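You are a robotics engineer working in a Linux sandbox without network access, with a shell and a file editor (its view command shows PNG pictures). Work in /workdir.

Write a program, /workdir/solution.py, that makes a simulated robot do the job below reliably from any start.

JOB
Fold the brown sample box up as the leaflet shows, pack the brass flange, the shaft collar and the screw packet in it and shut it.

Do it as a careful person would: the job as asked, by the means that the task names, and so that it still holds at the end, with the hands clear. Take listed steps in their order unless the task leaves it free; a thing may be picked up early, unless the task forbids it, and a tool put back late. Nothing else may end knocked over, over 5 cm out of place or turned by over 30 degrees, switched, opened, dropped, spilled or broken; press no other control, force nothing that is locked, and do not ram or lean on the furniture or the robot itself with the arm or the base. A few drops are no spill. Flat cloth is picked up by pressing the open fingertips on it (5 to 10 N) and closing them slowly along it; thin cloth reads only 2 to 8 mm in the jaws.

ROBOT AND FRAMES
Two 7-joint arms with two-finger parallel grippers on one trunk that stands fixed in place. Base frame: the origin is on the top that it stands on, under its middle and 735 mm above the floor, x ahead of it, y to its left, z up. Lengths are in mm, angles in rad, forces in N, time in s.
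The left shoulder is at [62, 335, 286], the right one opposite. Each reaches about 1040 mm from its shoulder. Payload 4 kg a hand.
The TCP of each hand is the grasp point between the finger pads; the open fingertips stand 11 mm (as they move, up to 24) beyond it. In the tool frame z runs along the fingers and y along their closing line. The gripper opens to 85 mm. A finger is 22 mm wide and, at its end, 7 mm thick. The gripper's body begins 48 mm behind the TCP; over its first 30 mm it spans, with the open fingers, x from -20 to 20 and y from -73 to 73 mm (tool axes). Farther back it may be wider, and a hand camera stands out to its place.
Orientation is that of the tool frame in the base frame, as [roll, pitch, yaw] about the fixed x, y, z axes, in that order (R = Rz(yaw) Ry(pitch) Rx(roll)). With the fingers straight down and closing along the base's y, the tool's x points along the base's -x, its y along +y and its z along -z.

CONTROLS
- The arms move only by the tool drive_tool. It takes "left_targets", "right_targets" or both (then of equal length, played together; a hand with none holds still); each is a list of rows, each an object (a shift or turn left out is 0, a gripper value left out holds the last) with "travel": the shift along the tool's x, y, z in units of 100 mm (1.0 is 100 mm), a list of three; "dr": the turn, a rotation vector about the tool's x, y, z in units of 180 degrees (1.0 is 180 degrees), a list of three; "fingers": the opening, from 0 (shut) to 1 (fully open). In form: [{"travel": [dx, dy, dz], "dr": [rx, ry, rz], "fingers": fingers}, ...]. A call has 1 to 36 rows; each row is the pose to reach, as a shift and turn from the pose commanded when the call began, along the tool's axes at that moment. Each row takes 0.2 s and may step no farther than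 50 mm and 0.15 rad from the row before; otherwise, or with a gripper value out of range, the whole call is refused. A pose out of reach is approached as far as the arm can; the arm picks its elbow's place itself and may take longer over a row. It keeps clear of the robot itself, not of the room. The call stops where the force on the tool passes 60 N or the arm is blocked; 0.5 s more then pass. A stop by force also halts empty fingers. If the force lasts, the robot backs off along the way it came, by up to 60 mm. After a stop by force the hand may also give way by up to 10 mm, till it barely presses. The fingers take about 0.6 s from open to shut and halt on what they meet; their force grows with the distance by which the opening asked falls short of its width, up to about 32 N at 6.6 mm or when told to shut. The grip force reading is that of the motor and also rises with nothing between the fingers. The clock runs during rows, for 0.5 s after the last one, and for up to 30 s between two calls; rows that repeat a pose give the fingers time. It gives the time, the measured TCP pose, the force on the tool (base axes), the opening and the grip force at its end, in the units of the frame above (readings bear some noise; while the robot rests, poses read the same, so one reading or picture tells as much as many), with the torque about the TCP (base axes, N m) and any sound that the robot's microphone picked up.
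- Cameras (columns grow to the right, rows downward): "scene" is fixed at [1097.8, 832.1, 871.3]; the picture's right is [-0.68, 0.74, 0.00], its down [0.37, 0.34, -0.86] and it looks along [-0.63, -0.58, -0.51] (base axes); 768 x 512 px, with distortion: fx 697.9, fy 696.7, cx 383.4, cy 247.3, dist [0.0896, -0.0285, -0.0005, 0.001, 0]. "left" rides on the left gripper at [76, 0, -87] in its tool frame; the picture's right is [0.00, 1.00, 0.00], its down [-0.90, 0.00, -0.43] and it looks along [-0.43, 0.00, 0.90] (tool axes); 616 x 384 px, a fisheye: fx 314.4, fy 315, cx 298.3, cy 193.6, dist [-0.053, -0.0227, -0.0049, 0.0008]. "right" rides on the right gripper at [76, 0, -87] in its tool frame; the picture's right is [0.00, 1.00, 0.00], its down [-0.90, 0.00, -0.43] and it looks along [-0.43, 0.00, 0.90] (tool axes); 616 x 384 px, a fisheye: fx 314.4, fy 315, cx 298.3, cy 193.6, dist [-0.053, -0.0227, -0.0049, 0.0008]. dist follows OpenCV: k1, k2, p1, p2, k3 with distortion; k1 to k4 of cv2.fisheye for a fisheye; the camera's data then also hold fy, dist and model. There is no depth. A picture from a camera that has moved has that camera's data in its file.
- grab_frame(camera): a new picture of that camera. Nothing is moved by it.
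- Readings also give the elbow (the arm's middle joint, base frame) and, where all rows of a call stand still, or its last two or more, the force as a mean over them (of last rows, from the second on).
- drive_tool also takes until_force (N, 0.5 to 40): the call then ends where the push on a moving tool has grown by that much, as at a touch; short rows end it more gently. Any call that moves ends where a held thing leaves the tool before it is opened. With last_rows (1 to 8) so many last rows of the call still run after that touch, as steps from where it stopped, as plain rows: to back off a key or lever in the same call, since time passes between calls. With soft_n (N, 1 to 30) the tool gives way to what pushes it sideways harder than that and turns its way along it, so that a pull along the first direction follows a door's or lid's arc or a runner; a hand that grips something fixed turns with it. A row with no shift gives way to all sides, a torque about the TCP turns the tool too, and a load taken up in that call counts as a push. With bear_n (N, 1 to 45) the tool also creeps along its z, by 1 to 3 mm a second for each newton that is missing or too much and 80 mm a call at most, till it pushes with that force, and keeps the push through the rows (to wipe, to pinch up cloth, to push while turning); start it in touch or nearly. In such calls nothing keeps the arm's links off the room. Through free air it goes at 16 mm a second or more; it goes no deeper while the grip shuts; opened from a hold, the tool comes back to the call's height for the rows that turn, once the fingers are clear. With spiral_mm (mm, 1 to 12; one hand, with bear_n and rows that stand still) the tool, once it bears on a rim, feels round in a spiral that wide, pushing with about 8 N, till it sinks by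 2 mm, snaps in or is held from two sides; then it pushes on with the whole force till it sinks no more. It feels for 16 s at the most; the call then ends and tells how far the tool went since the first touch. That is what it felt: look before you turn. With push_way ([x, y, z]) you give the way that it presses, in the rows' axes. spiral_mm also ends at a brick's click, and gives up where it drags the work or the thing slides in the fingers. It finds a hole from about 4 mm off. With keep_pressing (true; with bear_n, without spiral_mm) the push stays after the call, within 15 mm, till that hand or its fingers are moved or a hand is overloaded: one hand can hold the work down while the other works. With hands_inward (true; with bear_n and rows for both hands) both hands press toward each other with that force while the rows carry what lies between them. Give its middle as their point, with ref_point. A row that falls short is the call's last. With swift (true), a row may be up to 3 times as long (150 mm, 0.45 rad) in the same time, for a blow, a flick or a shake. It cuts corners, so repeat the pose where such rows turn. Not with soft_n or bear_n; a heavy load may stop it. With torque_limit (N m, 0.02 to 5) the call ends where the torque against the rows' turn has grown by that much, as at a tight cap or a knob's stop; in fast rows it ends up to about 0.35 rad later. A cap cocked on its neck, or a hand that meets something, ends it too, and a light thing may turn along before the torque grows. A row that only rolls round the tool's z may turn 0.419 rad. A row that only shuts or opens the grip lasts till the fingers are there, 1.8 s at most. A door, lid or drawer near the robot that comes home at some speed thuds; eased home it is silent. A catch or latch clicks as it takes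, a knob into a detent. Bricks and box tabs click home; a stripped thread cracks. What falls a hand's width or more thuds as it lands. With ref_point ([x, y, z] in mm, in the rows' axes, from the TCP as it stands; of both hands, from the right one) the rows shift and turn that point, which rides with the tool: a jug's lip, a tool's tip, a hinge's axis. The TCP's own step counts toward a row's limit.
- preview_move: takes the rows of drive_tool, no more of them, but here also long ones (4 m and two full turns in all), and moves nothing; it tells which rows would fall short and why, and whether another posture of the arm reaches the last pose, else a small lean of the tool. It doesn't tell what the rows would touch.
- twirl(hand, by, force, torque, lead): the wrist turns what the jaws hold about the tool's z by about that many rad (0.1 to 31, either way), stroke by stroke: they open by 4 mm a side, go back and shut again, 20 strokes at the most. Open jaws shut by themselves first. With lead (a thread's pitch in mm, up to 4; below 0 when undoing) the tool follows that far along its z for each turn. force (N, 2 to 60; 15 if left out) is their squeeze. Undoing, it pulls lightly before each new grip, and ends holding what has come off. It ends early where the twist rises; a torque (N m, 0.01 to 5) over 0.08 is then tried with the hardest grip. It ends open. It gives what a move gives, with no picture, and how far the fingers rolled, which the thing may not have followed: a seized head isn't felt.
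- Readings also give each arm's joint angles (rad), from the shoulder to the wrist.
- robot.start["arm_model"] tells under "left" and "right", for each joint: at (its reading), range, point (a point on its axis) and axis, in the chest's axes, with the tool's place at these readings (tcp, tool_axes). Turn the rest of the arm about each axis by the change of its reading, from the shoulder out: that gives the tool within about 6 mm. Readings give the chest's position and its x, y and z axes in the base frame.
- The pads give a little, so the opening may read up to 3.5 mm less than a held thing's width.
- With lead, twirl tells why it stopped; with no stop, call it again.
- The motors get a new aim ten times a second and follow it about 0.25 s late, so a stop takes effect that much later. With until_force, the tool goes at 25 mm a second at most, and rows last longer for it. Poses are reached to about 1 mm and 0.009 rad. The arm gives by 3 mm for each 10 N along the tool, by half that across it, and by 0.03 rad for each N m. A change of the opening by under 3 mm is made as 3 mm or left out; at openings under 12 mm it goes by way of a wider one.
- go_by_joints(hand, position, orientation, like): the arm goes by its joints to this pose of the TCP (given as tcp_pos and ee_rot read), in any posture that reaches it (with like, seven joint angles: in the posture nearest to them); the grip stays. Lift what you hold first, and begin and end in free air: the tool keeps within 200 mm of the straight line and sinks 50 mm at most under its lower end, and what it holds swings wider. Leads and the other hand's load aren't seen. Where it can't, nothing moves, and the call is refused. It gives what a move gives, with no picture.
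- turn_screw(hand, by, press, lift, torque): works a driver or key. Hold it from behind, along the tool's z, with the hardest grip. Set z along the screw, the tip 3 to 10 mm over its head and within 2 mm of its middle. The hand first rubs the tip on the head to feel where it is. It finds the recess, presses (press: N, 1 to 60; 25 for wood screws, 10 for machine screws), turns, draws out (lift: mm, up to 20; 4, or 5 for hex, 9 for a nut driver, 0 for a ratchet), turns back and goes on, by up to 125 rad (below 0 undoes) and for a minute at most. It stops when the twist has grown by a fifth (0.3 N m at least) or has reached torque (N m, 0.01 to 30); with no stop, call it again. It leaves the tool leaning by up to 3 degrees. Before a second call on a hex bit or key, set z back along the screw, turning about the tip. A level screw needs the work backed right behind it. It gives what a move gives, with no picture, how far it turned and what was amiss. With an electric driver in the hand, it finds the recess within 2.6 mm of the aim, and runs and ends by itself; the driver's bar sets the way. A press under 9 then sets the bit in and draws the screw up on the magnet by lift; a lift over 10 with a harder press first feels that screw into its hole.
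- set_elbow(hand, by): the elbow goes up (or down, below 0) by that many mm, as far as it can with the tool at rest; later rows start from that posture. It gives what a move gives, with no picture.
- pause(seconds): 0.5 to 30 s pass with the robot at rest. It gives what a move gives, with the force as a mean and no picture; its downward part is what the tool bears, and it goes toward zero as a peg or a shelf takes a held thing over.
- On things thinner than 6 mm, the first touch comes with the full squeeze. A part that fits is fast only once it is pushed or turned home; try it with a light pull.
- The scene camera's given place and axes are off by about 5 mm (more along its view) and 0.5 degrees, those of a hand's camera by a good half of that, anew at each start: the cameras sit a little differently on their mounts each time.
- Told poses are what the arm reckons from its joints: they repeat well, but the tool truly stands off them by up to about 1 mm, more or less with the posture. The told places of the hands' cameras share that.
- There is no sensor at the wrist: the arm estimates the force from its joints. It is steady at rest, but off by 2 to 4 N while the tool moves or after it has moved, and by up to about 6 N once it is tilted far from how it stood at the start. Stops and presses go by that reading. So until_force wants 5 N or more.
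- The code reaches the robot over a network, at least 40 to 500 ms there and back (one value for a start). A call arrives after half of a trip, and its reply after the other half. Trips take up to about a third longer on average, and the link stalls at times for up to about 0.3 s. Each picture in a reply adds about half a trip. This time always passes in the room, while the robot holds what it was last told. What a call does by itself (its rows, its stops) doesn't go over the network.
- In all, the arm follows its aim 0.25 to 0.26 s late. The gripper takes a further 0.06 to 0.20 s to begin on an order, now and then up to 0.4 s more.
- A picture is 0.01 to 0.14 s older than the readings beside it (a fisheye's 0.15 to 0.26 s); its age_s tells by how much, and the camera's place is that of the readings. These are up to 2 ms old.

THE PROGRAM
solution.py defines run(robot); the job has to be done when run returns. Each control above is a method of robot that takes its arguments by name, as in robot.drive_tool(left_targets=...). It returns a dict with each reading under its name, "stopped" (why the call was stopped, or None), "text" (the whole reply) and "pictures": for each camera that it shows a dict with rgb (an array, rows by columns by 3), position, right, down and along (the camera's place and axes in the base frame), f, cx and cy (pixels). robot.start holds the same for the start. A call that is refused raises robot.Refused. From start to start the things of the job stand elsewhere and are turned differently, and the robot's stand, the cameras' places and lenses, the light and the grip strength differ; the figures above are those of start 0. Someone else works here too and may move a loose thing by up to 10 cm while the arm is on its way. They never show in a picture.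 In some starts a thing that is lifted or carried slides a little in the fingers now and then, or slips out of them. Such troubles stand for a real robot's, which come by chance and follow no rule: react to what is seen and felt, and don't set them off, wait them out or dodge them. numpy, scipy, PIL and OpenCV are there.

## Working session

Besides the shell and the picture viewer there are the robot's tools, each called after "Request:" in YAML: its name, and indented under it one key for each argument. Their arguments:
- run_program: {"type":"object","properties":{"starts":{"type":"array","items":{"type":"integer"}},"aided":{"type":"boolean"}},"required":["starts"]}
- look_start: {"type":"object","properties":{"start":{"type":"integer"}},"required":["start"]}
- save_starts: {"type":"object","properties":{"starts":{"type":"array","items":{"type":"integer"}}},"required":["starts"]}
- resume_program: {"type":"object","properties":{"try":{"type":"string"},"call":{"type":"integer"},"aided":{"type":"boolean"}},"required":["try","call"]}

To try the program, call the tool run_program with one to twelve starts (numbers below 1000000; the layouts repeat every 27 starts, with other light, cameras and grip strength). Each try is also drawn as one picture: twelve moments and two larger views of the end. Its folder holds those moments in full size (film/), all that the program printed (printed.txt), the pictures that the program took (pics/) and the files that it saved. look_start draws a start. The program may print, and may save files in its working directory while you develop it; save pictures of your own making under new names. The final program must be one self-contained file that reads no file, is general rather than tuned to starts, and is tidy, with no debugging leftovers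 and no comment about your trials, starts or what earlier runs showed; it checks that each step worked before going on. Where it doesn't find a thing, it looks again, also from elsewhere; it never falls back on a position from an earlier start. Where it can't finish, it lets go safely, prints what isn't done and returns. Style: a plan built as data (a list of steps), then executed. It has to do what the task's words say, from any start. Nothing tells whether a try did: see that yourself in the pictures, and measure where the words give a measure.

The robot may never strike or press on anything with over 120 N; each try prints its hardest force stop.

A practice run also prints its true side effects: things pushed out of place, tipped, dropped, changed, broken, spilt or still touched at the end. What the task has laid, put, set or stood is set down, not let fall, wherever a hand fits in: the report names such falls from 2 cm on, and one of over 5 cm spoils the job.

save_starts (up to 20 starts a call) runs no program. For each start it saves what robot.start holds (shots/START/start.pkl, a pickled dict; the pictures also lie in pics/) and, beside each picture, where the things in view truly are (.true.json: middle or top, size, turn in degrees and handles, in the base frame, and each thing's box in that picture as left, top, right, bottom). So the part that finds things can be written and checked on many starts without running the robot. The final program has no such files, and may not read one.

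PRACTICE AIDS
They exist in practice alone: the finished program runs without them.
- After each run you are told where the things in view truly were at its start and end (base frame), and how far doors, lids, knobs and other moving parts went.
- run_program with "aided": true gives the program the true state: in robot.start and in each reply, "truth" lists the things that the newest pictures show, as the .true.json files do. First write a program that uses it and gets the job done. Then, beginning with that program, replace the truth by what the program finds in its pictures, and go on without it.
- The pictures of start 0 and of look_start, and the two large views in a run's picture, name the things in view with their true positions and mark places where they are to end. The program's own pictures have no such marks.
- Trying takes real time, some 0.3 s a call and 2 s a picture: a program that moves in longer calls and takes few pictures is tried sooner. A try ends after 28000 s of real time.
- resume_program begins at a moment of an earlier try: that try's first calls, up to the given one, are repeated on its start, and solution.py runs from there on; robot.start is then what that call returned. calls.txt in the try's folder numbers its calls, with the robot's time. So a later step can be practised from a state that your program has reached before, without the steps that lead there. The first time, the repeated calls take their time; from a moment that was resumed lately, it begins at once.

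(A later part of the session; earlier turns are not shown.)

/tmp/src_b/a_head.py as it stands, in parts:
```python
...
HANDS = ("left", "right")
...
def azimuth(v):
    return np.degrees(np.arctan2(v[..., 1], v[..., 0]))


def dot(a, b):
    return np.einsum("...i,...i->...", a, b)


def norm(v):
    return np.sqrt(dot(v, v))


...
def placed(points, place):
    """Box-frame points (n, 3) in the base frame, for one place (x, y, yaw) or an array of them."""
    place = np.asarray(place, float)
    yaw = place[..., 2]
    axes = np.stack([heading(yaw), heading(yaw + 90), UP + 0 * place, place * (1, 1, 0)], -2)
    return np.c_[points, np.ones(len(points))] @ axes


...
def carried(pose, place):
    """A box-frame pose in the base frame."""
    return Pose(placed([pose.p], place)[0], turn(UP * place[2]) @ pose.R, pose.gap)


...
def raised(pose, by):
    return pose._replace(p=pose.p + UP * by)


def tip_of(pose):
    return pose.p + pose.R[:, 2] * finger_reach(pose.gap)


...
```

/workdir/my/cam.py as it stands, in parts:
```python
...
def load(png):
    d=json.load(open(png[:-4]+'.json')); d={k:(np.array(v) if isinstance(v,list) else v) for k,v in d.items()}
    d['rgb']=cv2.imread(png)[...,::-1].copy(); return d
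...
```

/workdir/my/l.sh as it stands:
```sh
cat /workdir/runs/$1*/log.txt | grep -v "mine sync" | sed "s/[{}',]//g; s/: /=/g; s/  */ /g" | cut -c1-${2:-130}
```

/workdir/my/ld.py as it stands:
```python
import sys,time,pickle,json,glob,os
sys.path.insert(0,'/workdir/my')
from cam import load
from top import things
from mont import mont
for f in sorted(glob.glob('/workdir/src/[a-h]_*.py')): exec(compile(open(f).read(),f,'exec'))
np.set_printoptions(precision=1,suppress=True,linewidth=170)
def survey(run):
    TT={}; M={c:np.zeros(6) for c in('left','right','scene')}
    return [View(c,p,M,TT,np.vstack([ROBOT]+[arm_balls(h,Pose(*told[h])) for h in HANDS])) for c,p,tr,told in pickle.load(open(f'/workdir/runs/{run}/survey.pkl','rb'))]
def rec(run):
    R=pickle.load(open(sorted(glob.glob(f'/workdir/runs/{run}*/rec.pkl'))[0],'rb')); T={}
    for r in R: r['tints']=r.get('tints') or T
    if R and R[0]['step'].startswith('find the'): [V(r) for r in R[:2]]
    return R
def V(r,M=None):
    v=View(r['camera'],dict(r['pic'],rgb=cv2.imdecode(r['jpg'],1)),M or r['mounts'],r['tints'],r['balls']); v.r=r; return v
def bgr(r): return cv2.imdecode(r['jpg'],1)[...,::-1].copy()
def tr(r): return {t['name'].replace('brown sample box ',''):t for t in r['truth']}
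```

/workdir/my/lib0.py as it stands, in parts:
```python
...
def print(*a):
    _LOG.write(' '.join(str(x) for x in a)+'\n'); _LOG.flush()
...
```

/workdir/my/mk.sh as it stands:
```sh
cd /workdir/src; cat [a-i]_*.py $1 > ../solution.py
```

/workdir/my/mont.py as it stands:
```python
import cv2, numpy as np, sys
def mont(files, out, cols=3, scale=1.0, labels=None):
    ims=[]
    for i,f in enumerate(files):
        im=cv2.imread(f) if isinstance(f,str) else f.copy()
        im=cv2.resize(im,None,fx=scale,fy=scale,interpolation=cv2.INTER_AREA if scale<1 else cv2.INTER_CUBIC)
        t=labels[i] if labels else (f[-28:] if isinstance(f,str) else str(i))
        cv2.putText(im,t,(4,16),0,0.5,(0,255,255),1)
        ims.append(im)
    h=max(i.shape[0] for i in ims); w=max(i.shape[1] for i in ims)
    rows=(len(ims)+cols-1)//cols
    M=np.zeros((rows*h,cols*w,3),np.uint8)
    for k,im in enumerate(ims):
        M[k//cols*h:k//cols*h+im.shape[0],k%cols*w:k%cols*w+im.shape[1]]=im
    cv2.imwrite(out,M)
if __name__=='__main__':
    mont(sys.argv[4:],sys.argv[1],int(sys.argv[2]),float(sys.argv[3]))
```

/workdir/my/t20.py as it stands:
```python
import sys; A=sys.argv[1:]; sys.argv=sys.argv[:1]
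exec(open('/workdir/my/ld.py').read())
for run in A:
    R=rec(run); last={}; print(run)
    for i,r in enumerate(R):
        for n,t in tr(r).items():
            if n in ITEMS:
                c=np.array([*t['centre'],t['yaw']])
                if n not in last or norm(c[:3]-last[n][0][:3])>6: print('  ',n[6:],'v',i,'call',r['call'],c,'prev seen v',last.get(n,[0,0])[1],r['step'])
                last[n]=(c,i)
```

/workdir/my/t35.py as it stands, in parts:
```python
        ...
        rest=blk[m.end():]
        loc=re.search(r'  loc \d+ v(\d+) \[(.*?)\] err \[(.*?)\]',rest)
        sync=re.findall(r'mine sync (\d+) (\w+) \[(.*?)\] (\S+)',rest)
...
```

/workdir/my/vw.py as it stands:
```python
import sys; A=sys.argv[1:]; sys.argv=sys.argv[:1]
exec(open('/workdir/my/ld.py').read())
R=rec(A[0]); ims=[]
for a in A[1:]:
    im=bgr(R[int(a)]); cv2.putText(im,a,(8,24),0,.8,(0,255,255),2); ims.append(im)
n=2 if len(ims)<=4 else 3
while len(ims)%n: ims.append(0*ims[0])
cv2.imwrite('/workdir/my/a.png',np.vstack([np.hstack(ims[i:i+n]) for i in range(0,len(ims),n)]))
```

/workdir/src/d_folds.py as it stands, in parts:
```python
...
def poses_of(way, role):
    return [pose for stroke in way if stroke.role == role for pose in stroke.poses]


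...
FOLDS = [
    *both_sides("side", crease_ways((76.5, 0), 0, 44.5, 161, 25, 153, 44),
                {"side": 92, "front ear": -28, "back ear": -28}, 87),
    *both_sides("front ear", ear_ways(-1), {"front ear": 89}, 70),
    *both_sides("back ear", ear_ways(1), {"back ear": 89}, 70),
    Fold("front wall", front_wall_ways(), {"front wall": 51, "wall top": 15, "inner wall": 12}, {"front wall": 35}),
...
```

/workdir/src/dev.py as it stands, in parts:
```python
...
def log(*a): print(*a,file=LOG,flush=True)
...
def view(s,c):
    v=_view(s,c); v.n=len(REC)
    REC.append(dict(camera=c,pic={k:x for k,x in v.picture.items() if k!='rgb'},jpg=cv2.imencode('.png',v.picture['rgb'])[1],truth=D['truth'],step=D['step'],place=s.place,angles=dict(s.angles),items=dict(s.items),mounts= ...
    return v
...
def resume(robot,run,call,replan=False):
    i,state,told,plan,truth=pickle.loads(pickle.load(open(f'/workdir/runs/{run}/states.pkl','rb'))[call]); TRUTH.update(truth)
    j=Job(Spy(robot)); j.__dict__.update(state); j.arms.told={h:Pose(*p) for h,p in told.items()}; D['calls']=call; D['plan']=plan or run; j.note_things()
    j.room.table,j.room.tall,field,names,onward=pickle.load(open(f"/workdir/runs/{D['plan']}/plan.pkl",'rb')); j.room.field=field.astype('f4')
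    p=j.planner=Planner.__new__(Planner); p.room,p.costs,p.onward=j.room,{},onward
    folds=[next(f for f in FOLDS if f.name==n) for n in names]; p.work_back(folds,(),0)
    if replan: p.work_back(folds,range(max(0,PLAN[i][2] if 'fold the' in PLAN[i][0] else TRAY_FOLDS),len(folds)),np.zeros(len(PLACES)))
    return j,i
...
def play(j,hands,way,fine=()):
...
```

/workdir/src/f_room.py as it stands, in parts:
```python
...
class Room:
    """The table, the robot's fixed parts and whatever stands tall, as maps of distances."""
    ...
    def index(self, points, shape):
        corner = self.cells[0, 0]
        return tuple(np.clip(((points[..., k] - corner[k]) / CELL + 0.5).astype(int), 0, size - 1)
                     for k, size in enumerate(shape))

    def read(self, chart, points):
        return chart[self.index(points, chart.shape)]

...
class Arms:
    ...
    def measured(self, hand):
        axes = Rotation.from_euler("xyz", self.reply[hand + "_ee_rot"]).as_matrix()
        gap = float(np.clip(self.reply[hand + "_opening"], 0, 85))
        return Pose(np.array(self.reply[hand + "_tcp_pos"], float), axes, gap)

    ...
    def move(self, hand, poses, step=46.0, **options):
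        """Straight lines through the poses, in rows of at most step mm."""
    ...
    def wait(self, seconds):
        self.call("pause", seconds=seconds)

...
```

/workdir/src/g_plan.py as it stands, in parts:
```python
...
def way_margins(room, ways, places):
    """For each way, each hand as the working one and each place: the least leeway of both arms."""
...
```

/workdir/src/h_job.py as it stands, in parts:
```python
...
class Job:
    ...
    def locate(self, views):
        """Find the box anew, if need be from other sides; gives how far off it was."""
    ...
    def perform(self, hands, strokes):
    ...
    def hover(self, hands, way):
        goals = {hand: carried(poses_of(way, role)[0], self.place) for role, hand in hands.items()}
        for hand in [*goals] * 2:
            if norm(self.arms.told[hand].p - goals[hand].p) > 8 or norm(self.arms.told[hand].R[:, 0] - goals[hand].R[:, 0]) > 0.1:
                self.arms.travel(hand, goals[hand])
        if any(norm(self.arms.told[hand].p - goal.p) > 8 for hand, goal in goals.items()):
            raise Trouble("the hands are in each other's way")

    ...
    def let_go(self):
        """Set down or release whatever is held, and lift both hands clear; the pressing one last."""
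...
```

```bash
cd /workdir; awk '/^fold the right lid wing/{f=1} f' runs/082_start90/log.txt | sed "s/[{}',]//g; s/: /=/g; s/  */ /g" | cut -c1-140 | head -42; diff <(cat runs/077_start56/solution.py) <(cat runs/082_start90/solution.py) | grep -n -E "^[<>]" | grep -v -E "shove|stop|load|means" | head -70 | cut -c1-170
```

```text
fold the right lid wing [call 335 t=692 real=1332]
 way 335 4 right margin 43
 mine sync 337 right [ 1.9 0.4 -2.2] 0.4
 loc 339 v88 [226.1 20.7 10.2] err [1.1 0.7 0.2] moved 1.0 262/4/0.24
 mine sync 349 left [ 0.8 -0.2 -12.5] 0.6
 loc 351 v91 [225.8 20.3 10.3] err [0.8 0.3 0.3] moved 0.5 214/37/0.26 273/5/0.24
 true iw=85 wt=93 fw=89 rfe=89 lfe=89 rs=91 ls=91 rbe=87 lbe=87 
 mine ls=91 lfe=89 lbe=88 rs=91 rfe=90 rbe=89 fw=90 wt=92 iw=88 rlw=2 fmax 37
 TROUBLE 351 the right lid wing stands at 2 degrees only
 mine sync 357 left [-0. 1.1 0. ] 0.4
 loc 359 v93 [224.5 19.9 10.3] err [-0.5 -0.1 0.3] moved 1.3 348/2/0.30
fold the right lid wing [call 359 t=735 real=1406]
 way 359 4 right margin 42
 mine sync 360 right [ 0.8 -1.1 1.1] 0.1
 mine sync 361 left [ 0.5 -1.6 -0.2] 0.4
 mine sync 362 right [ 0.7 1.3 -0.3] 0.2
 loc 364 v95 [226.1 20.4 10.2] err [1.1 0.4 0.2] moved 1.7 274/6/0.24
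 mine sync 373 right [-0. -1.1 -0.1] 0.2
 mine sync 374 left [ 0.4 -0.6 -12.7] 0.6
 loc 376 v98 [225.9 20.2 10.3] err [0.9 0.2 0.3] moved 0.3 211/36/0.27 269/4/0.24
 true iw=85 wt=93 fw=89 rfe=89 lfe=89 rs=91 ls=91 rbe=87 lbe=87 rlw=2 
 mine ls=91 lfe=89 lbe=88 rs=91 rfe=90 rbe=89 fw=89 wt=92 iw=88 rlw=4 fmax 39
 TROUBLE 376 the right lid wing stands at 4 degrees only
 mine sync 377 right [-0.2 0.2 -1. ] 0.0
 mine sync 379 right [0.8 0. 1.1] 0.7
 mine sync 380 left [0.6 0.2 0.8] 0.4
 mine sync 383 right [ 0.2 0.7 -2.1] 0.9
 loc 384 v100 [224.7 20.2 10.2] err [-0.3 0.2 0.2] moved 1.2 326/0/0.30
fold the right lid wing [call 384 t=782 real=1493]
 way 384 4 right margin 42
 mine sync 385 right [ 0.8 -0.9 -1. ] 0.7
 mine sync 387 right [-0.1 1.6 -1.2] 0.5
 loc 389 v102 [225.9 20.3 10.2] err [0.9 0.3 0.2] moved 1.3 266/6/0.24
 mine sync 399 left [ 1. -0.1 -12.9] 0.8
 loc 401 v105 [226.2 21.3 10.4] err [1.2 1.3 0.4] moved 1.1 276/4/0.25 254/4/0.25
 true iw=85 wt=93 fw=89 rfe=89 lfe=89 rs=91 ls=91 rbe=87 lbe=87 rlw=88 
 mine ls=92 lfe=89 lbe=89 rs=91 rfe=90 rbe=88 fw=89 wt=92 iw=88 rlw=88 fmax 37
fold the left lid wing [call 401 t=812 real=1557]
 way 401 1 right margin 44
 mine sync 402 right [-0.3 -1.3 -0.8] 0.3
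 mine sync 404 right [ 0.7 1.3 -0.4] 0.1
 loc 407 v107 [225.5 20.1 10.1] err [0.5 0.1 0.1] moved 1.6 243/2/0.26
2:> BLANK_MIDDLE = (0, 35, 0)
4:< def on_front_wall(y, z):
5:<     return tip(-32, y, z, turn(heading(90) * -10) @ aim(-90, -90, 8), (-11, 0))
7:> def on_front_wall(y, z, lean=8):
8:>     return tip(-32, y, z, turn(heading(90) * -10) @ aim(-90, -90, lean), (-11, 0))
10:<     return held(-32, -53, 48, on_front_wall(0, 0).R, work, (-11, 0))
12:>     return held(-32, -56, 48, on_front_wall(0, 0, 15).R, work, (-11, 0))
14:<     raising = [Stroke("work", [behind(215, z) for z in (130, 70, 30, 8)]),
15:<                Stroke("work", [behind(170, 8), behind(140, 11), behind(120, 14), behind(109, 14)]
16:<                       + [behind(58 + 45 * cos(a), 14 + 45 * sin(a)) for a in range(10, 71, 10)]
17:<                       + [behind(65, 57), behind(60, 57)], dwell=10),
18:<                Stroke("work", [behind(62, 72), on_top(35, 102), on_top(5, 124)])]
19:<     shutting = [Stroke("hold", [on_front_wall(-53, 58), on_front_wall(-75, 100)]),
21:>     def under_crease(angle):
22:>         """Pressed against the lid's crease from just below; higher up, the lid would bend instead."""
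23:>         return behind(63 + 45 * cos(angle) - np.interp(angle, (25, 50), (6, 2)), max(1.8, 45 * sin(angle) - 3.5))
24:> 
25:>     raising = [Stroke("work", [behind(215, z) for z in (130, 70, 30, 8)]
26:>                       + [behind(170, 8), behind(130, 6), behind(118, 3), behind(112, 1.8)]),
27:>                Stroke("work", [under_crease(0)], step=3),
28:>                Stroke("work", [under_crease(a) for a in range(10, 91, 5)], dwell=10),
29:>                Stroke("work", [behind(61, 51), behind(54, 56), behind(45, 61), behind(35, 66)], step=4)]
30:>     shutting = [Stroke("hold", [on_front_wall(-58, 62, 15), on_front_wall(-100, 75), on_front_wall(-105, 100)]),
32:<                 Stroke("work", [on_top(2, 102), on_top(1, 90), on_top(0, 82), on_top(0, 78)]),
34:>                 Stroke("work", [on_top(20, 73), on_top(0, 82), on_top(0, 78)]),
36:> def unclipped(rgb):
37:>     """Red burns out first on brightly lit card; its green and blue tell how red it is."""
38:>     red, green, blue = np.moveaxis(rgb.astype("f4"), -1, 0)
39:>     likely = green * np.minimum((green / (blue + 1))**0.65, 1.25)
40:>     return np.dstack([np.where(red > 250, np.maximum(red, likely), red), green, blue])
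41:> 
42:> 
44:<         light = np.log(cv2.GaussianBlur(picture["rgb"].astype("f4"), (0, 0), 0.7) + 4)
46:>         light = np.log(cv2.GaussianBlur(unclipped(picture["rgb"]), (0, 0), 0.7) + 4)
48:<     leeway = np.r_[100, 100, 30, [1.5] * len(bent), [1, 1, 1, 0.1, 0.1, 0.1] * len(calibrate)]
50:>     leeway = np.r_[100, 100, 30, [1.5] * len(bent), [1, 1, 2, 0.1, 0.1, 0.1] * len(calibrate)]
52:<         green = packet_mask(colours)
53:<         return ring_mean(green, 0, 12) - ring_mean(green, 19, 23)
55:>         green, white = packet_colours(colours)
56:>         packet = green | (white & (ndimage.distance_transform_edt(~green) < 17))
57:>         packet = cv2.morphologyEx(packet.astype("u1"), cv2.MORPH_CLOSE,
58:>                                   cv2.getStructuringElement(cv2.MORPH_ELLIPSE, (19, 19)))
59:>         return ring_mean(packet, 0, 12) - ring_mean(packet, 19, 23)
61:< def packet_mask(colours):
62:<     """Green, and the white of a label next to it."""
64:> def packet_colours(colours):
65:>     """Green like the packet, and white like its label."""
67:<     green = ((warm < -0.16) & (blue < 0.1)).astype("u1")
68:<     label = (blue > 0.04) & (bright > 0.2) & (ndimage.distance_transform_edt(green == 0) < 17)
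69:<     return cv2.morphologyEx(green | label, cv2.MORPH_CLOSE, cv2.getStructuringElement(cv2.MORPH_ELLIPSE, (19, 19)))
71:>     return (warm < -0.16) & (blue < 0.1), (blue > 0.04) & (bright > 0.2)
73:<     mask = packet_mask(max(tops, key=lambda top: item_marks(name, top)[best]))
74:<     blob = cells[(mask > 0) & (norm(cells - cells[best]) < 37)][:, :2].astype("f4")
76:>     green, white = packet_colours(max(tops, key=lambda top: item_marks(name, top)[best]))
77:>     patches, distance = ndimage.label(white)[0], norm(cells - cells[best])
78:>     label = np.isin(patches, patches[white & (distance < 14)]) | (distance < 5)
79:>     blob = cells[(green | label) & (distance < 40)][:, :2].astype("f4")
81:<     def set_down(self, hand, depth):
84:>     def lower(self, hand, depth):
87:> 
88:>     def set_down(self, hand, depth):
89:>         self.lower(hand, depth)
91:<     def balls(self, hand, pose=None):
92:<         pose = pose or self.told[hand]
102:<         balls = np.vstack([self.balls(hand, pose) for pose in poses])
111:< Slide = namedtuple("Slide", "hand grip places")  # no grip: the flat blank is dragged
113:> STEPS = [step for step in product((-1, 0, 1), repeat=3) if step > (0, 0, 0)]
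115:> Means = namedtuple("Means", "hand grip steps price")
116:> Slide = namedtuple("Slide", "hand grip places")
118:< def pinches(angles):
```

```bash
cd /workdir; cat > my/t36.py <<'E'
import sys; A=sys.argv[1:]; sys.argv=sys.argv[:1]
exec(open('/workdir/my/ld.py').read())
import collections
C=collections.defaultdict(list)
for d in sorted(sum([glob.glob(f'/workdir/runs/{a}*') for a in A],[])):
    L=open(d+'/log.txt').read()
    for blk in re.split(r'\n(?=\S)',L):
        h=blk.split('\n')[0]
        if not re.search(r'side|wing|flap',h): continue
        m=re.search(r'  way (\d+) (\d+) (\w+) margin (\S+)',blk)
        if not m: continue
        rest=blk[m.end():]
        if 'moved' in rest.split('TROUBLE')[-1][:40] and 'TROUBLE' in rest: continue
        st=re.search(r'the ([a-z ]+) stands at (\d+)',rest)
        kind='side' if 'side' in h else 'wing' if 'wing' in h else 'flap'
        f=next(f for f in FOLDS if kind in f.name); w=f.ways[int(m[2])]
        R=poses_of(w,'work')[0].R; tilt=round(np.degrees(np.arccos(-R[2,2])))
        C[kind,int(m[2]),tilt].append(st[2] if st and int(st[2])<50 else '.')
for k in sorted(C): print(k,' '.join(C[k]))
E
python my/t36.py 082; echo; python my/t36.py 077 071 070 06; grep -h "mine sync" runs/082*/log.txt | sed 's/.*\[//; s/\].*//' | python -c "
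import sys,numpy as np
a=np.array([[float(x) for x in l.split()] for l in sys.stdin]); a=a[a[:,2]>-4.5]; print(len(a),a.mean(0),a.std(0))"; for r in 082 077 071; do echo $r $(cat runs/${r}_*/log.txt | grep -c "mine sync") $(cat runs/${r}_*/calls.txt | grep -c drive); done
```

```text
('flap', 1, 0) .
('flap', 4, 13) 14 . . .
('flap', 6, 13) . . . . 10 . . .
('side', 0, 0) . . .
('side', 3, 13) . . .
('side', 4, 13) . . . . . . . . 9 . . . . . . 8 . .
('side', 6, 13) 9 . . 7 . .
('wing', 0, 0) . . .
('wing', 1, 0) . . . . . . . . .
('wing', 4, 13) 20 . 24 . 10 . 0 . 2 4 .
('wing', 5, 13) 0 . . .
('wing', 6, 13) .
('wing', 8, 13) .

778 [0.14910026 0.48676093 0.00642674] [6.44187821 8.70170873 3.11764772]
082 959 3751
077 1438 4281
071 704 2460Traceback (most recent call last):
  File "/workdir/my/t36.py", line 6, in <module>
    L=open(d+'/log.txt').read()
      ~~~~^^^^^^^^^^^^^^
FileNotFoundError: [Errno 2] No such file or directory: '/workdir/runs/063_start12/log.txt'
```

```bash
cd /workdir; python my/t36.py 077 071 070 064; python - <<'E'
exec(open('/workdir/my/ld.py').read())
for k in (0,8,10):
    f=FOLDS[k]; print(f.name)
    for i,w in enumerate(f.ways):
        R=poses_of(w,'work')[0].R; H=poses_of(w,'hold')[0]; print(' ',i,'work z',R[:,2].round(2).tolist(),'holder cam %.0f'%azimuth(H.R[:,0]),tip_of(H)[:2].round())
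import glob
rows=[]
for d in glob.glob('/workdir/runs/082*'):
    for l in open(d+'/log.txt'):
        m=re.match(r'  mine sync (\d+) (\w+) \[(.*)\] (\S+)',l)
        if m: rows.append([*map(float,m[3].split()),float(m[4])])
a=np.array(rows); n=norm(a[:,:3]); print(np.histogram(n,[0,1,1.5,2,2.5,3,4,6,10,20,999])[0]); b=a[n<5]; print(b.mean(0),b.std(0))
E
```

```text
('flap', 0, 0) . . .
('flap', 3, 13) 15 .
('flap', 4, 13) . . .
('flap', 6, 13) . . . . . .
('side', 0, 0) . . . . . . . . . .
('side', 1, 0) .
('side', 3, 13) . .
('side', 4, 13) . . . . . 0 . . . . . . .
('side', 6, 13) 4 . . . 4 . . . . . 8 . . . . . . . . .
('side', 7, 13) .
('wing', 0, 0) . . .
('wing', 1, 0) . . 0 . . . . . . . .
('wing', 2, 0) .
('wing', 4, 13) . .
('wing', 5, 13) . . . . . . . . .
('wing', 6, 13) .
('wing', 8, 13) .
right side
  0 work z [0.0, 0.0, -1.0] holder cam 90 [-12.  44.]
  1 work z [0.0, 0.0, -1.0] holder cam -90 [-13. -44.]
  2 work z [0.0, 0.0, -1.0] holder cam 180 [-34.   0.]
  3 work z [0.0, 0.22, -0.97] holder cam 90 [-12.  44.]
  4 work z [0.0, 0.22, -0.97] holder cam -90 [-13. -44.]
  5 work z [0.0, 0.22, -0.97] holder cam 176 [-34.   0.]
  6 work z [0.0, -0.22, -0.97] holder cam 90 [-12.  44.]
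  7 work z [0.0, -0.22, -0.97] holder cam -90 [-13. -44.]
  8 work z [0.0, -0.22, -0.97] holder cam -176 [-34.   0.]
right lid wing
  0 work z [0.0, 0.0, -1.0] holder cam 90 [-16. 212.]
  1 work z [0.0, 0.0, -1.0] holder cam -90 [-17. 132.]
  2 work z [0.0, 0.0, -1.0] holder cam 180 [-38. 172.]
  3 work z [0.0, 0.22, -0.97] holder cam 90 [-16. 212.]
  4 work z [0.0, 0.22, -0.97] holder cam -90 [-17. 132.]
  5 work z [0.0, 0.22, -0.97] holder cam 176 [-38. 172.]
  6 work z [0.0, -0.22, -0.97] holder cam 90 [-16. 212.]
  7 work z [0.0, -0.22, -0.97] holder cam -90 [-17. 132.]
  8 work z [0.0, -0.22, -0.97] holder cam -176 [-38. 172.]
lid flap
  0 work z [0.0, 0.0, -1.0] holder cam 180 [ -0. 124.]
  1 work z [0.0, 0.0, -1.0] holder cam -0 [ -0. 124.]
  2 work z [0.0, 0.0, -1.0] holder cam -90 [ -0. 102.]
  3 work z [-0.22, 0.0, -0.97] holder cam 180 [ -0. 124.]
  4 work z [-0.22, 0.0, -0.97] holder cam -0 [ -0. 124.]
  5 work z [-0.22, 0.0, -0.97] holder cam -94 [ -0. 102.]
  6 work z [0.22, -0.0, -0.97] holder cam 180 [ -0. 124.]
  7 work z [0.22, -0.0, -0.97] holder cam -0 [ -0. 124.]
  8 work z [0.22, -0.0, -0.97] holder cam -86 [ -0. 102.]
[ 11 436 195  73  29  19  43  45  97  11]
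[-0.  -0.  -0.2  0.3] [0.9 0.9 1.2 0.2]
```

```bash
cd /workdir; cat > src/x2.py <<'E'
FREE_AIR=1e9
@saving
def run(robot):
    j,i=resume(robot,'082_start90',335); A=j.arms
    way=FOLDS[8].ways[4]; hands={'work':'right','hold':'left'}
    def dev(t,h='right'): log(t,A.measured(h).p-A.told[h].p,np.array(A.reply[h+'_wrist_force']))
    j.hover(hands,way); dev('hover'); A.wait(1); dev(' wait'); A.wait(3); dev(' wait')
    P=A.told['right']
    for d in (0,0,60),(0,0,-60),(0,0,3),(0,0,-3),(50,0,0),(-50,0,0),(0,-80,0),(0,2,0),(0,0,-70):
        A.move('right',[P._replace(p=P.p+d)]); dev(f'to {d}'); A.wait(1); dev('    wait')
        A.move('right',[P]); dev('  back'); A.wait(1); dev('    wait')
    j.perform(hands,way[:1]); dev('held','left')
    low=carried(way[1].poses[-1],j.place)
    A.move('right',[carried(p,j.place) for p in way[1].poses[:3]]); dev('z12')
    for z in 4,3,2,1,0,-1,-2,-3,-4:
        A.move('right',[raised(low,z+.7)]*2); dev(f'z {z}')
E
sh my/mk.sh "dev.py x2.py"
```

```text
(no output)
```

Request:
resume_program:
  try: "082_start90"
  call: 335
  aided: true

```text
start 90: the program ran to its end; ended at 797 s after 56 calls; force stops 0; side effects: sample box lid is still touched; picture: runs/083_start90/film.png
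truly, at the start (base frame, mm): brown sample box middle [155.0, 114.0, 2.0], turned 99.0 degrees; brass flange middle [104.0, -68.0, 9.0], turned -118.0 degrees; brown sample box inside top [154.0, 113.0, 3.0], turned 99.0 degrees; shaft collar middle [92.0, -152.0, 9.0], turned 25.0 degrees; screw packet middle [243.0, 309.0, 9.0], turned -20.0 degrees; brown sample box left front ear middle [257.0, 30.0, 2.0], turned to -0.0 degrees (shut 90.0, open 0.0); brown sample box inner wall middle [289.0, 136.0, 2.0], turned to -0.0 degrees (shut 90.0, open 0.0); brown sample box wall top middle [264.0, 132.0, 2.0], turned to -0.0 degrees (shut 90.0, open 0.0); brown sample box front wall middle [238.0, 128.0, 2.0], turned to -0.0 degrees (shut 90.0, open 0.0); brown sample box left side middle [172.0, 16.0, 2.0], turned to -0.0 degrees (shut 90.0, open 0.0); brown sample box right front ear middle [225.0, 226.0, 2.0], turned to -0.0 degrees (shut 90.0, open 0.0); brown sample box left back ear middle [89.0, 2.0, 2.0], turned to 0.0 degrees (shut 90.0, open 0.0); brown sample box right side middle [139.0, 212.0, 2.0], turned to -0.0 degrees (shut 90.0, open 0.0); brown sample box back wall middle [72.0, 100.0, 2.0], turned to -0.0 degrees (shut 90.0, open 0.0); brown sample box left lid wing middle [6.0, -1.0, 2.0], turned to 0.0 degrees (shut 90.0, open 0.0)
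truly, at the end (base frame, mm): brown sample box middle [225.0, 20.0, 2.0], turned 10.0 degrees; brass flange middle [180.0, 28.0, 12.0], turned -78.0 degrees; brown sample box inside top [225.0, 21.0, 3.0], turned 10.0 degrees; screw packet middle [229.0, -6.0, 12.0], turned -170.0 degrees; brown sample box right lid wing middle [283.0, 199.0, 2.0], turned to 0.4 degrees (shut 90.0, open 0.0); brown sample box lid middle [196.0, 180.0, 1.0], turned to 0.2 degrees (shut 90.0, open 0.0); brown sample box back wall middle [210.0, 103.0, 1.0], turned to -0.2 degrees (shut 90.0, open 0.0); brown sample box left back ear middle [165.0, 69.0, 23.0], turned to 87.0 degrees (shut 90.0, open 0.0); brown sample box left lid wing middle [109.0, 167.0, 2.0], turned to 0.5 degrees (shut 90.0, open 0.0); brown sample box right back ear middle [264.0, 87.0, 23.0], turned to 87.5 degrees (shut 90.0, open 0.0); brown sample box lid flap middle [183.0, 254.0, 2.0], turned to 0.0 degrees (shut 90.0, open 0.0); brown sample box left side middle [151.0, 6.0, 24.0], turned to 91.6 degrees (shut 90.0, open 0.0); brown sample box right side middle [300.0, 33.0, 24.0], turned to 91.7 degrees (shut 90.0, open 0.0); brown sample box inner wall middle [235.0, -34.0, 24.0], turned to 85.7 degrees (shut 90.0, open 0.0); brown sample box left front ear middle [189.0, -46.0, 23.0], turned to 89.6 degrees (shut 90.0, open 0.0); brown sample box wall top middle [236.0, -38.0, 46.0], turned to 93.4 degrees (shut 90.0, open 0.0)
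truly, parts that move: brown sample box left front ear turns from 90 (shut) to 0 (open) degrees: -0 at the start, -60.9 to 165.8 on the way, 89.6 at the end; brown sample box inner wall turns from 90 (shut) to 0 (open) degrees: -0 at the start, -0 to 133.9 on the way, 85.7 at the end; brown sample box wall top turns from 90 (shut) to 0 (open) degrees: -0 at the start, -1.6 to 95.8 on the way, 93.4 at the end; brown sample box front wall turns from 90 (shut) to 0 (open) degrees: -0 at the start, -0.2 to 90.7 on the way, 89.4 at the end; brown sample box left side turns from 90 (shut) to 0 (open) degrees: -0 at the start, -0 to 155.1 on the way, 91.6 at the end; brown sample box right front ear turns from 90 (shut) to 0 (open) degrees: -0 at the start, -59 to 164.9 on the way, 89.6 at the end; brown sample box left back ear turns from 90 (shut) to 0 (open) degrees: 0 at the start, -60.9 to 165.3 on the way, 87 at the end; brown sample box right side turns from 90 (shut) to 0 (open) degrees: -0 at the start, -0 to 154.6 on the way, 91.7 at the end
```

```bash
cd /workdir; cat runs/083*/log.txt
```

```text
  mine sync 337 right [ 1.7  0.9 -2. ] 0.1
  mine sync 340 left [ 0.3 -0.8 -0.8] 0.2
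  mine sync 341 right [ 2.2  0.6 -2.1] 0.5
hover [ 2.2  0.6 -2.1] [-0.1  0.4 -0.8]
 wait [ 2.3  0.5 -1.9] [ 0.1  0.5 -0.8]
 wait [ 2.3  0.5 -1.9] [ 0.1  0.5 -0.7]
  mine sync 344 right [ 1.6  0.4 -2.1] 0.4
to (0, 0, 60) [ 1.6  0.4 -2.1] [ 1.   0.2 -1.4]
    wait [ 1.9  0.5 -2.3] [ 0.9  0.1 -1.2]
  mine sync 346 right [ 1.2  0.2 -2. ] 0.4
  back [ 1.2  0.2 -2. ] [ 0.3  1.  -1.9]
    wait [ 1.3  0.3 -1.7] [ 0.5  1.  -1.8]
to (0, 0, -60) [ 1.8  0.6 -1. ] [ 0.6  0.9 -0.7]
    wait [ 1.7  0.2 -1.4] [ 0.2  1.1 -1.3]
  mine sync 350 right [ 1.4  0.1 -1.2] 0.4
  back [ 1.4  0.1 -1.2] [ 0.2  1.1 -2. ]
    wait [ 1.5  0.1 -1.8] [ 0.5  1.4 -1.7]
  mine sync 352 right [ 1.8  0.  -1.5] 0.4
to (0, 0, 3) [ 1.8  0.  -1.5] [ 0.3  1.1 -2.4]
    wait [ 1.7 -0.1 -1.7] [ 0.3  1.1 -2.4]
  mine sync 354 right [ 1.7  0.1 -2.1] 0.4
  back [ 1.7  0.1 -2.1] [ 0.4  0.8 -0.5]
    wait [ 1.8  0.2 -1.9] [ 0.3  0.9 -0.5]
  mine sync 356 right [ 1.9  0.5 -1.3] 0.4
to (0, 0, -3) [ 1.9  0.5 -1.3] [0.9 0.9 0.3]
    wait [ 1.9  0.5 -1.4] [1.1 0.8 0.3]
  mine sync 358 right [ 1.6  0.4 -2. ] 0.4
  back [ 1.6  0.4 -2. ] [ 0.6  0.8 -0.8]
    wait [ 1.5  0.4 -1.9] [ 0.6  0.9 -0.9]
  mine sync 360 right [ 2.   0.1 -1.4] 0.4
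to (50, 0, 0) [ 2.   0.1 -1.4] [-0.8  0.4 -1.2]
    wait [ 1.7  0.4 -1.6] [-1.   0.3 -1.6]
  mine sync 362 right [ 2.1 -0.2 -1.1] 0.5
  back [ 2.1 -0.2 -1.1] [ 0.5  1.4 -0.8]
    wait [ 1.9 -0.1 -1.7] [ 0.8  1.2 -0.7]
  mine sync 364 right [ 1.6  0.2 -1.9] 0.5
to (-50, 0, 0) [ 1.6  0.2 -1.9] [ 0.4  1.2 -1.8]
    wait [ 1.8  0.3 -2.1] [ 0.3  1.2 -2. ]
  mine sync 366 right [ 2.   0.6 -0.9] 0.4
  back [ 2.   0.6 -0.9] [-0.3  1.6 -1.1]
    wait [ 1.6  0.3 -1.6] [-0.3  1.7 -1. ]
  mine sync 368 right [ 1.2 -0.3 -1.2] 0.4
to (0, -80, 0) [ 1.2 -0.3 -1.2] [-0.4  1.2 -1.2]
    wait [ 1.   0.1 -1.6] [-0.4  0.8 -1.3]
  mine sync 370 right [ 1.9  0.9 -1.9] 0.5
  back [ 1.9  0.9 -1.9] [ 0.3 -0.3 -1.4]
    wait [ 1.5  0.2 -1.9] [ 0.4  0.3 -1.4]
  mine sync 372 right [ 2.1  0.  -2. ] 0.4
to (0, 2, 0) [ 2.1  0.  -2. ] [ 0.1 -0.6 -1.5]
    wait [ 2.1  0.  -1.9] [ 0.2 -0.5 -1.5]
  mine sync 374 right [ 1.4  0.1 -2.3] 0.4
  back [ 1.4  0.1 -2.3] [ 0.4  0.3 -1.5]
    wait [ 1.7  0.1 -2.3] [ 0.5  0.4 -1.4]
to (0, 0, -70) [ 2.7  0.6 -1.7] [ 0.2  0.7 -0.1]
    wait [ 2.3  0.3 -1.6] [ 0.   0.9 -0.7]
  mine sync 378 right [ 1.4 -0.1 -1.2] 0.4
  back [ 1.4 -0.1 -1.2] [ 1.3  1.5 -1.5]
    wait [ 1.3  0.  -2. ] [ 1.3  1.4 -0.9]
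held [0. 0. 0.] [-0.2  0.1 37.6]
z12 [ 2.7  0.  -1.4] [-0.6  0.6 -0.9]
z 4 [ 2.  -0.1 -1.2] [-0.6  1.3 -0.3]
z 3 [ 1.8 -0.2 -1.5] [-0.6  1.4  0.2]
z 2 [ 2.  -0.4 -1.3] [-0.4  1.1  0.1]
z 1 [ 1.9 -0.5 -1.2] [-0.2  1.2  0.3]
z 0 [ 2.1 -0.3 -1.5] [-0.3  1.2  0.4]
z -1 [ 2.  -0.2 -1.1] [-0.5  0.9  0.4]
z -2 [ 1.9 -0.6 -1.2] [-0.2  1.1  0.4]
z -3 [ 1.8 -0.5 -2. ] [-0.6  0.9  0.2]
z -4 [ 2.3 -0.3 -2. ] [-0.7  0.8  0. ]
```

```bash
cd /workdir; cat > my/t37.py <<'E'
import sys; A=sys.argv[1:]; sys.argv=sys.argv[:1]
exec(open('/workdir/my/ld.py').read())
room=Room(); rows=[]
for d in sorted(sum([glob.glob(f'/workdir/runs/{a}*') for a in A],[])):
    try: L=open(d+'/log.txt').read(); table,_,_,names,_=pickle.load(open(d+'/plan.pkl','rb'))
    except Exception: continue
    for blk in re.split(r'\n(?=\S)',L):
        h=blk.split('\n')[0]
        if not re.search(r'side|wing|flap',h): continue
        m=re.search(r'  way (\d+) (\d+) (\w+) margin (\S+)',blk)
        if not m: continue
        rest=blk[m.end():]
        if 'TROUBLE' in rest and 'stands' not in rest: continue
        st=re.search(r'the ([a-z ]+) stands at (\d+)',rest)
        k=[f.name for f in FOLDS].index(h[9:].split(' [')[0]); f=next(f for f in FOLDS if f.name==names[k]); w=f.ways[int(m[2])]
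        loc=re.search(r'  loc \d+ v(\d+) \[(.*?)\] err \[(.*?)\]',rest); place=np.array([float(x) for x in loc[2].split()]); e=np.array([float(x) for x in loc[3].split()])
        land=w[1].poses[-1]; R=land.R; tilt=round(np.degrees(np.arccos(-R[2,2])))
        pt=land.p+R@[-11,0,24]; out=placed([R[:,0]],place*(0,0,1))[0]
        rad=dot(placed([pt],place)[0]-placed([pt],place-e)[0],out)
        rows.append((room.read(table,placed([pt],place))[0],f.name,tilt,m[3],rad,st[2] if st and int(st[2])<50 else '',d[-11:],m[1]))
rows.sort()
for r in rows:
    if r[5]: print('%5.0f'%r[0],*r[1:4],'rad %.1f'%r[4],*r[5:])
a=np.array([r[0] for r in rows]); bad=np.array([bool(r[5]) for r in rows]); t=np.array([r[2]>0 for r in rows]); rad=np.array([r[4] for r in rows])
for lo,hi in (-999,-20),(-20,0),(0,14),(14,30),(30,999):
    s=(a>lo)&(a<=hi); print(lo,hi,'tilted',(bad&s&t).sum(),(s&t).sum(),'upright',(bad&s&~t).sum(),(s&~t).sum())
print(rad[bad].mean(),rad[~bad].mean(),rad.std())
E
python my/t37.py 082 077 071 070 064
```

```text
  -70 left side 13 right rad -1.9 4 064_start13 100
  -40 lid flap 13 left rad 1.1 10 082_start90 434
  -30 left side 13 right rad 0.5 4 064_start24 86
  -30 left side 13 right rad 1.6 9 082_start82 102
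   10 lid flap 13 right rad 0.4 14 082_start82 425
   10 right lid wing 13 right rad 0.6 4 082_start90 359
   10 right lid wing 13 right rad 0.6 2 082_start90 335
   15 right lid wing 13 right rad -3.4 10 082_start88 315
   45 right lid wing 13 right rad 0.2 24 082_start87 301
   75 left lid wing 13 left rad 1.7 20 082_start82 366
  105 left lid wing 13 left rad 0.3 0 082_start89 316
  120 right side 13 left rad -2.0 8 071_start45 138
  175 left side 13 left rad 0.7 0 071_start40 73
  180 right lid wing 0 left rad -0.2 0 /064_start7 296
  225 left side 13 left rad -0.5 9 082_start87 93
  295 right lid wing 13 right rad 1.6 0 082_start83 324
  300 right side 13 left rad 1.1 8 082_start96 147
  403 right side 13 left rad 0.5 7 082_start83 104
  475 lid flap 13 left rad -0.8 15 077_start56 382
-999 -20 tilted 4 16 upright 0 9
-20 0 tilted 0 5 upright 0 1
0 14 tilted 3 7 upright 0 1
14 30 tilted 1 4 upright 0 0
30 999 tilted 10 81 upright 1 34
0.11535821118290043 -0.05182945844197509 0.9667722086389685
```

```bash
cd /workdir; cat > src/x2.py <<'E'
@saving
def run(robot):
    j,i=resume(robot,'082_start90',335); A=j.arms
    for k in 9,8:
        m=way_margins(j.room,FOLDS[k].ways,j.place[None])[...,0]; log(m.round().T)
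        m[:3]=-99; i,w=np.unravel_index(np.argmax(m.clip(None,14)),m.shape)
        way=FOLDS[k].ways[i]; hands={'work':HANDS[w],'hold':HANDS[1-w]}; j.hover(hands,way); j.locate([j.view(h) for h in HANDS]); j.hover(hands,way); log(i,w)
        play(j,hands,way[:3]+[way[3]._replace(poses=way[3].poses[:10])],fine=(3,)); j.let_go()
E
sh my/mk.sh "dev.py x2.py"
```

```text
(no output)
```

Request:
resume_program:
  try: "082_start90"
  call: 335
  aided: true

```text
start 90: the program ran to its end; ended at 815 s after 75 calls; force stops 0; side effects: none; picture: runs/084_start90/film.png
truly, at the start (base frame, mm): brown sample box middle [155.0, 114.0, 2.0], turned 99.0 degrees; brass flange middle [104.0, -68.0, 9.0], turned -118.0 degrees; brown sample box inside top [154.0, 113.0, 3.0], turned 99.0 degrees; shaft collar middle [92.0, -152.0, 9.0], turned 25.0 degrees; screw packet middle [243.0, 309.0, 9.0], turned -20.0 degrees; brown sample box left front ear middle [257.0, 30.0, 2.0], turned to -0.0 degrees (shut 90.0, open 0.0); brown sample box inner wall middle [289.0, 136.0, 2.0], turned to -0.0 degrees (shut 90.0, open 0.0); brown sample box wall top middle [264.0, 132.0, 2.0], turned to -0.0 degrees (shut 90.0, open 0.0); brown sample box front wall middle [238.0, 128.0, 2.0], turned to -0.0 degrees (shut 90.0, open 0.0); brown sample box left side middle [172.0, 16.0, 2.0], turned to -0.0 degrees (shut 90.0, open 0.0); brown sample box right front ear middle [225.0, 226.0, 2.0], turned to -0.0 degrees (shut 90.0, open 0.0); brown sample box left back ear middle [89.0, 2.0, 2.0], turned to 0.0 degrees (shut 90.0, open 0.0); brown sample box right side middle [139.0, 212.0, 2.0], turned to -0.0 degrees (shut 90.0, open 0.0); brown sample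 box back wall middle [72.0, 100.0, 2.0], turned to -0.0 degrees (shut 90.0, open 0.0); brown sample box left lid wing middle [6.0, -1.0, 2.0], turned to 0.0 degrees (shut 90.0, open 0.0)
truly, at the end (base frame, mm): brown sample box middle [226.0, 20.0, 2.0], turned 10.0 degrees; brass flange middle [180.0, 28.0, 12.0], turned -78.0 degrees; brown sample box inside top [225.0, 21.0, 3.0], turned 10.0 degrees; shaft collar middle [261.0, 43.0, 12.0], turned 55.0 degrees; screw packet middle [230.0, -6.0, 12.0], turned -170.0 degrees; brown sample box left back ear middle [165.0, 69.0, 23.0], turned to 87.0 degrees (shut 90.0, open 0.0); brown sample box right lid wing middle [281.0, 198.0, 9.0], turned to 25.7 degrees (shut 90.0, open 0.0); brown sample box lid middle [196.0, 180.0, 2.0], turned to 0.0 degrees (shut 90.0, open 0.0); brown sample box back wall middle [211.0, 102.0, 2.0], turned to 0.0 degrees (shut 90.0, open 0.0); brown sample box left lid wing middle [110.0, 167.0, 8.0], turned to 21.8 degrees (shut 90.0, open 0.0); brown sample box right back ear middle [265.0, 87.0, 23.0], turned to 87.4 degrees (shut 90.0, open 0.0); brown sample box lid flap middle [183.0, 253.0, 2.0], turned to 0.4 degrees (shut 90.0, open 0.0); brown sample box left side middle [151.0, 6.0, 24.0], turned to 91.6 degrees (shut 90.0, open 0.0); brown sample box right side middle [300.0, 33.0, 24.0], turned to 91.7 degrees (shut 90.0, open 0.0); brown sample box wall top middle [236.0, -38.0, 46.0], turned to 93.3 degrees (shut 90.0, open 0.0); brown sample box inner wall middle [235.0, -34.0, 24.0], turned to 85.8 degrees (shut 90.0, open 0.0)
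truly, parts that move: brown sample box left front ear turns from 90 (shut) to 0 (open) degrees: -0 at the start, -0 to -0 on the way, -0 at the end; brown sample box inner wall turns from 90 (shut) to 0 (open) degrees: -0 at the start, -0 to 85.8 on the way, 85.8 at the end; brown sample box wall top turns from 90 (shut) to 0 (open) degrees: -0 at the start, -0 to 93.4 on the way, 93.3 at the end; brown sample box front wall turns from 90 (shut) to 0 (open) degrees: -0 at the start, -0 to 89.4 on the way, 89.4 at the end; brown sample box left side turns from 90 (shut) to 0 (open) degrees: -0 at the start, -0 to 91.6 on the way, 91.6 at the end; brown sample box right front ear turns from 90 (shut) to 0 (open) degrees: -0 at the start, -0 to -0 on the way, -0 at the end; brown sample box left back ear turns from 90 (shut) to 0 (open) degrees: 0 at the start, 0 to 87 on the way, 87 at the end; brown sample box right side turns from 90 (shut) to 0 (open) degrees: -0 at the start, -0 to 91.7 on the way, 91.7 at the end
```

```bash
cd /workdir; sh my/l.sh 084 110
```

```text
[[ -79. -79. -79. -9. -9. -9. -150. -150. -150.]
 [ 8. 26. 44. 22. 31. 31. -23. -23. -23.]]
 loc 344 v1 [225.2 19.9 10.3] err [ 0.2 -0.1 0.3] moved 1.3 256/18/0.22
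3 1
 pressed [ 16.5 211. 4.5] [1.9 2.8 39.3] 
#348 s1w v2 [-128 172 1] F [1 1 1] o0 iw=86 wt=93 fw=89 rfe=90 lfe=90 rs=92 ls=92 rbe=88 lbe=87 |=[225 20 10]
#350 s2w v3 [-120 172 2] F [-10 1 1] o0 
#352 s3w v4 [-119 172 4] F [-10 3 -1] o0 llw=4
#354 s3w v5 [-119 172 7] F [-11 2 -2] o0 llw=9
#356 s3w v6 [-119 172 9] F [-11 2 -3] o0 llw=12
#358 s3w v7 [-117 172 12] F [-10 1 -3] o0 llw=17
#360 s3w v8 [-116 172 15] F [-10 1 -2] o0 llw=22
#362 s3w v9 [-115 172 18] F [-9 2 -2] o0 llw=27 |=[226 20 10]
#364 s3w v10 [-113 172 22] F [-9 1 -1] o0 llw=34
#366 s3w v11 [-110 172 25] F [-8 1 0] o0 rbe=87 llw=40
#368 s3w v12 [-108 172 28] F [-8 0 1] o0 llw=45
#370 s3w v13 [-106 172 30] F [-8 0 2] o0 llw=51
[[ -20. -37. -12. -35. -53. 43. -64. -57. -57.]
 [-119. -43. -79. -60. 25. -13. -189. -116. -150.]]
 loc 382 v15 [226.1 20.4 10.1] err [0.1 0.4 0.1] moved 1.1 268/14/0.25
4 1
 pressed [-16.8 132.3 4.6] [-0.8 1.5 37.3] 
#386 s1w v16 [128 172 1] F [ 0 2 -1] o0 iw=86 wt=93 fw=89 rfe=90 lfe=90 rs=92 ls=92 rbe=87 lbe=87 llw=22 |=[22
#388 s2w v17 [119 172 2] F [ 7 2 -2] o0 rlw=3
#390 s3w v18 [119 172 5] F [ 8 2 -4] o0 rlw=7
#392 s3w v19 [118 172 8] F [ 8 2 -4] o0 rlw=11
#394 s3w v20 [117 172 10] F [ 9 3 -4] o0 rlw=16
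#396 s3w v21 [117 172 13] F [10 3 -3] o0 rlw=20
#398 s3w v22 [115 172 17] F [ 8 2 -3] o0 rlw=26
#400 s3w v23 [114 172 20] F [ 8 2 -3] o0 rlw=32
#402 s3w v24 [112 172 23] F [ 7 2 -2] o0 rlw=37
#404 s3w v25 [110 172 25] F [ 7 1 -2] o0 rlw=42
#406 s3w v26 [108 172 28] F [ 7 1 -1] o0 rlw=47
#408 s3w v27 [105 172 30] F [7 1 0] o0 rlw=53
```

```bash
cd /workdir; awk '/^pack the brass/{f=1} f' runs/082_start81/log.txt | grep -v "mine sync" | sed "s/[{}',]//g; s/: /=/g; s/  */ /g" | cut -c1-170 | head -30; python my/t20.py 082_start81 | tail -8
```

```text
pack the brass flange [call 268 t=607 real=1100]
 transfer 268 flange right lean 20 w 28 [ 228.3 -319.3 0. ] -> [175.4 33.4 11.1] via [107.3 -19.3]
 find 271 v75 flange [ 230.3 -319.3 0. ] err [4.3 2.7] 
 grip 275 right 30.0 24.7 [ 224.2 -319.5 12.6] [-0.8 0.4 -0.5]
 sag 0.0
 find 289 v78 flange [170.5 34.1 0. ] err [-0.5 1.1] 
 loc 291 v80 [217.3 25.2 10.4] err [-0.7 0.2 0.4] moved 2.4 189/4/0.29
pack the shaft collar [call 291 t=639 real=1152]
 transfer 291 collar right lean 20 w 40 [ 226. -224. 30.] -> [255.6 49.5 190.4] via [222.9 120.1]
 find 293 v81 collar [ 222. -220. 0.] err [0. 2.] 
 grip 296 right 39.7 24.9 [ 216.2 -222.5 9.7] [-1.2 -0.6 -0.4]
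 sag 0.4
 TROUBLE 302 the box has been moved
   packet v 24 call 79 [ 246.  522.    9. -122.] prev seen v 23 fold the right side
   flange v 28 call 101 [ 226. -322.    9.  -29.] prev seen v 27 fold the right side
   flange v 76 call 281 [111. -19.  24. -18.] prev seen v 75 pack the brass flange
   flange v 77 call 283 [171.  32.  61. -18.] prev seen v 76 pack the brass flange
   flange v 78 call 289 [171.  33.  12. -18.] prev seen v 77 pack the brass flange
   flange v 82 call 302 [ 94. 212.  12.   0.] prev seen v 81 pack the shaft collar
   collar v 82 call 302 [ 219.  120.   24. -102.] prev seen v 81 pack the shaft collar
   collar v 83 call 310 [ 218.  120.    9. -102.] prev seen v 82 pack the shaft collar
```

```bash
cd /workdir; python my/vw.py 082_start81 80 81 82 83 84 86; sed -n 291,303p runs/082_start81/calls.txt | tr '\n' ';'; python - <<'E'
exec(open('/workdir/my/ld.py').read())
R=rec('082_start81')
for v in range(79,86):
    T=tr(R[v]); print(v,R[v]['call'],R[v]['camera'],[(k,t['centre'],t.get('yaw')) for k,t in T.items() if k in('brown sample box','brass flange')])
E
```

```text
291 639.5 s grab_frame;292 642.6 s drive_tool;293 642.7 s grab_frame;294 643.7 s drive_tool;295 645.3 s drive_tool;296 647.1 s drive_tool;297 647.9 s drive_tool;298 662.1 s drive_tool;299 663.3 s set_elbow;300 664.8 s drive_tool;301 665.6 s drive_tool;302 665.7 s grab_frame;303 667.7 s drive_tool;79 290 left [('brown sample box', [218.0, 25.0, 2.0], 10.0), ('brass flange', [171.0, 33.0, 12.0], -18.0)]
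80 291 right [('brown sample box', [218.0, 25.0, 2.0], 10.0), ('brass flange', [171.0, 33.0, 12.0], -18.0)]
81 293 right [('brown sample box', [218.0, 25.0, 2.0], 10.0), ('brass flange', [171.0, 33.0, 12.0], -18.0)]
82 302 right [('brown sample box', [139.0, 224.0, 2.0], 27.0), ('brass flange', [94.0, 212.0, 12.0], 0.0)]
83 310 left [('brown sample box', [139.0, 224.0, 2.0], 27.0), ('brass flange', [94.0, 212.0, 12.0], 0.0)]
84 314 right [('brown sample box', [139.0, 224.0, 2.0], 27.0), ('brass flange', [94.0, 212.0, 12.0], 0.0)]
85 318 left [('brown sample box', [139.0, 224.0, 2.0], 27.0), ('brass flange', [94.0, 212.0, 12.0], 0.0)]
```

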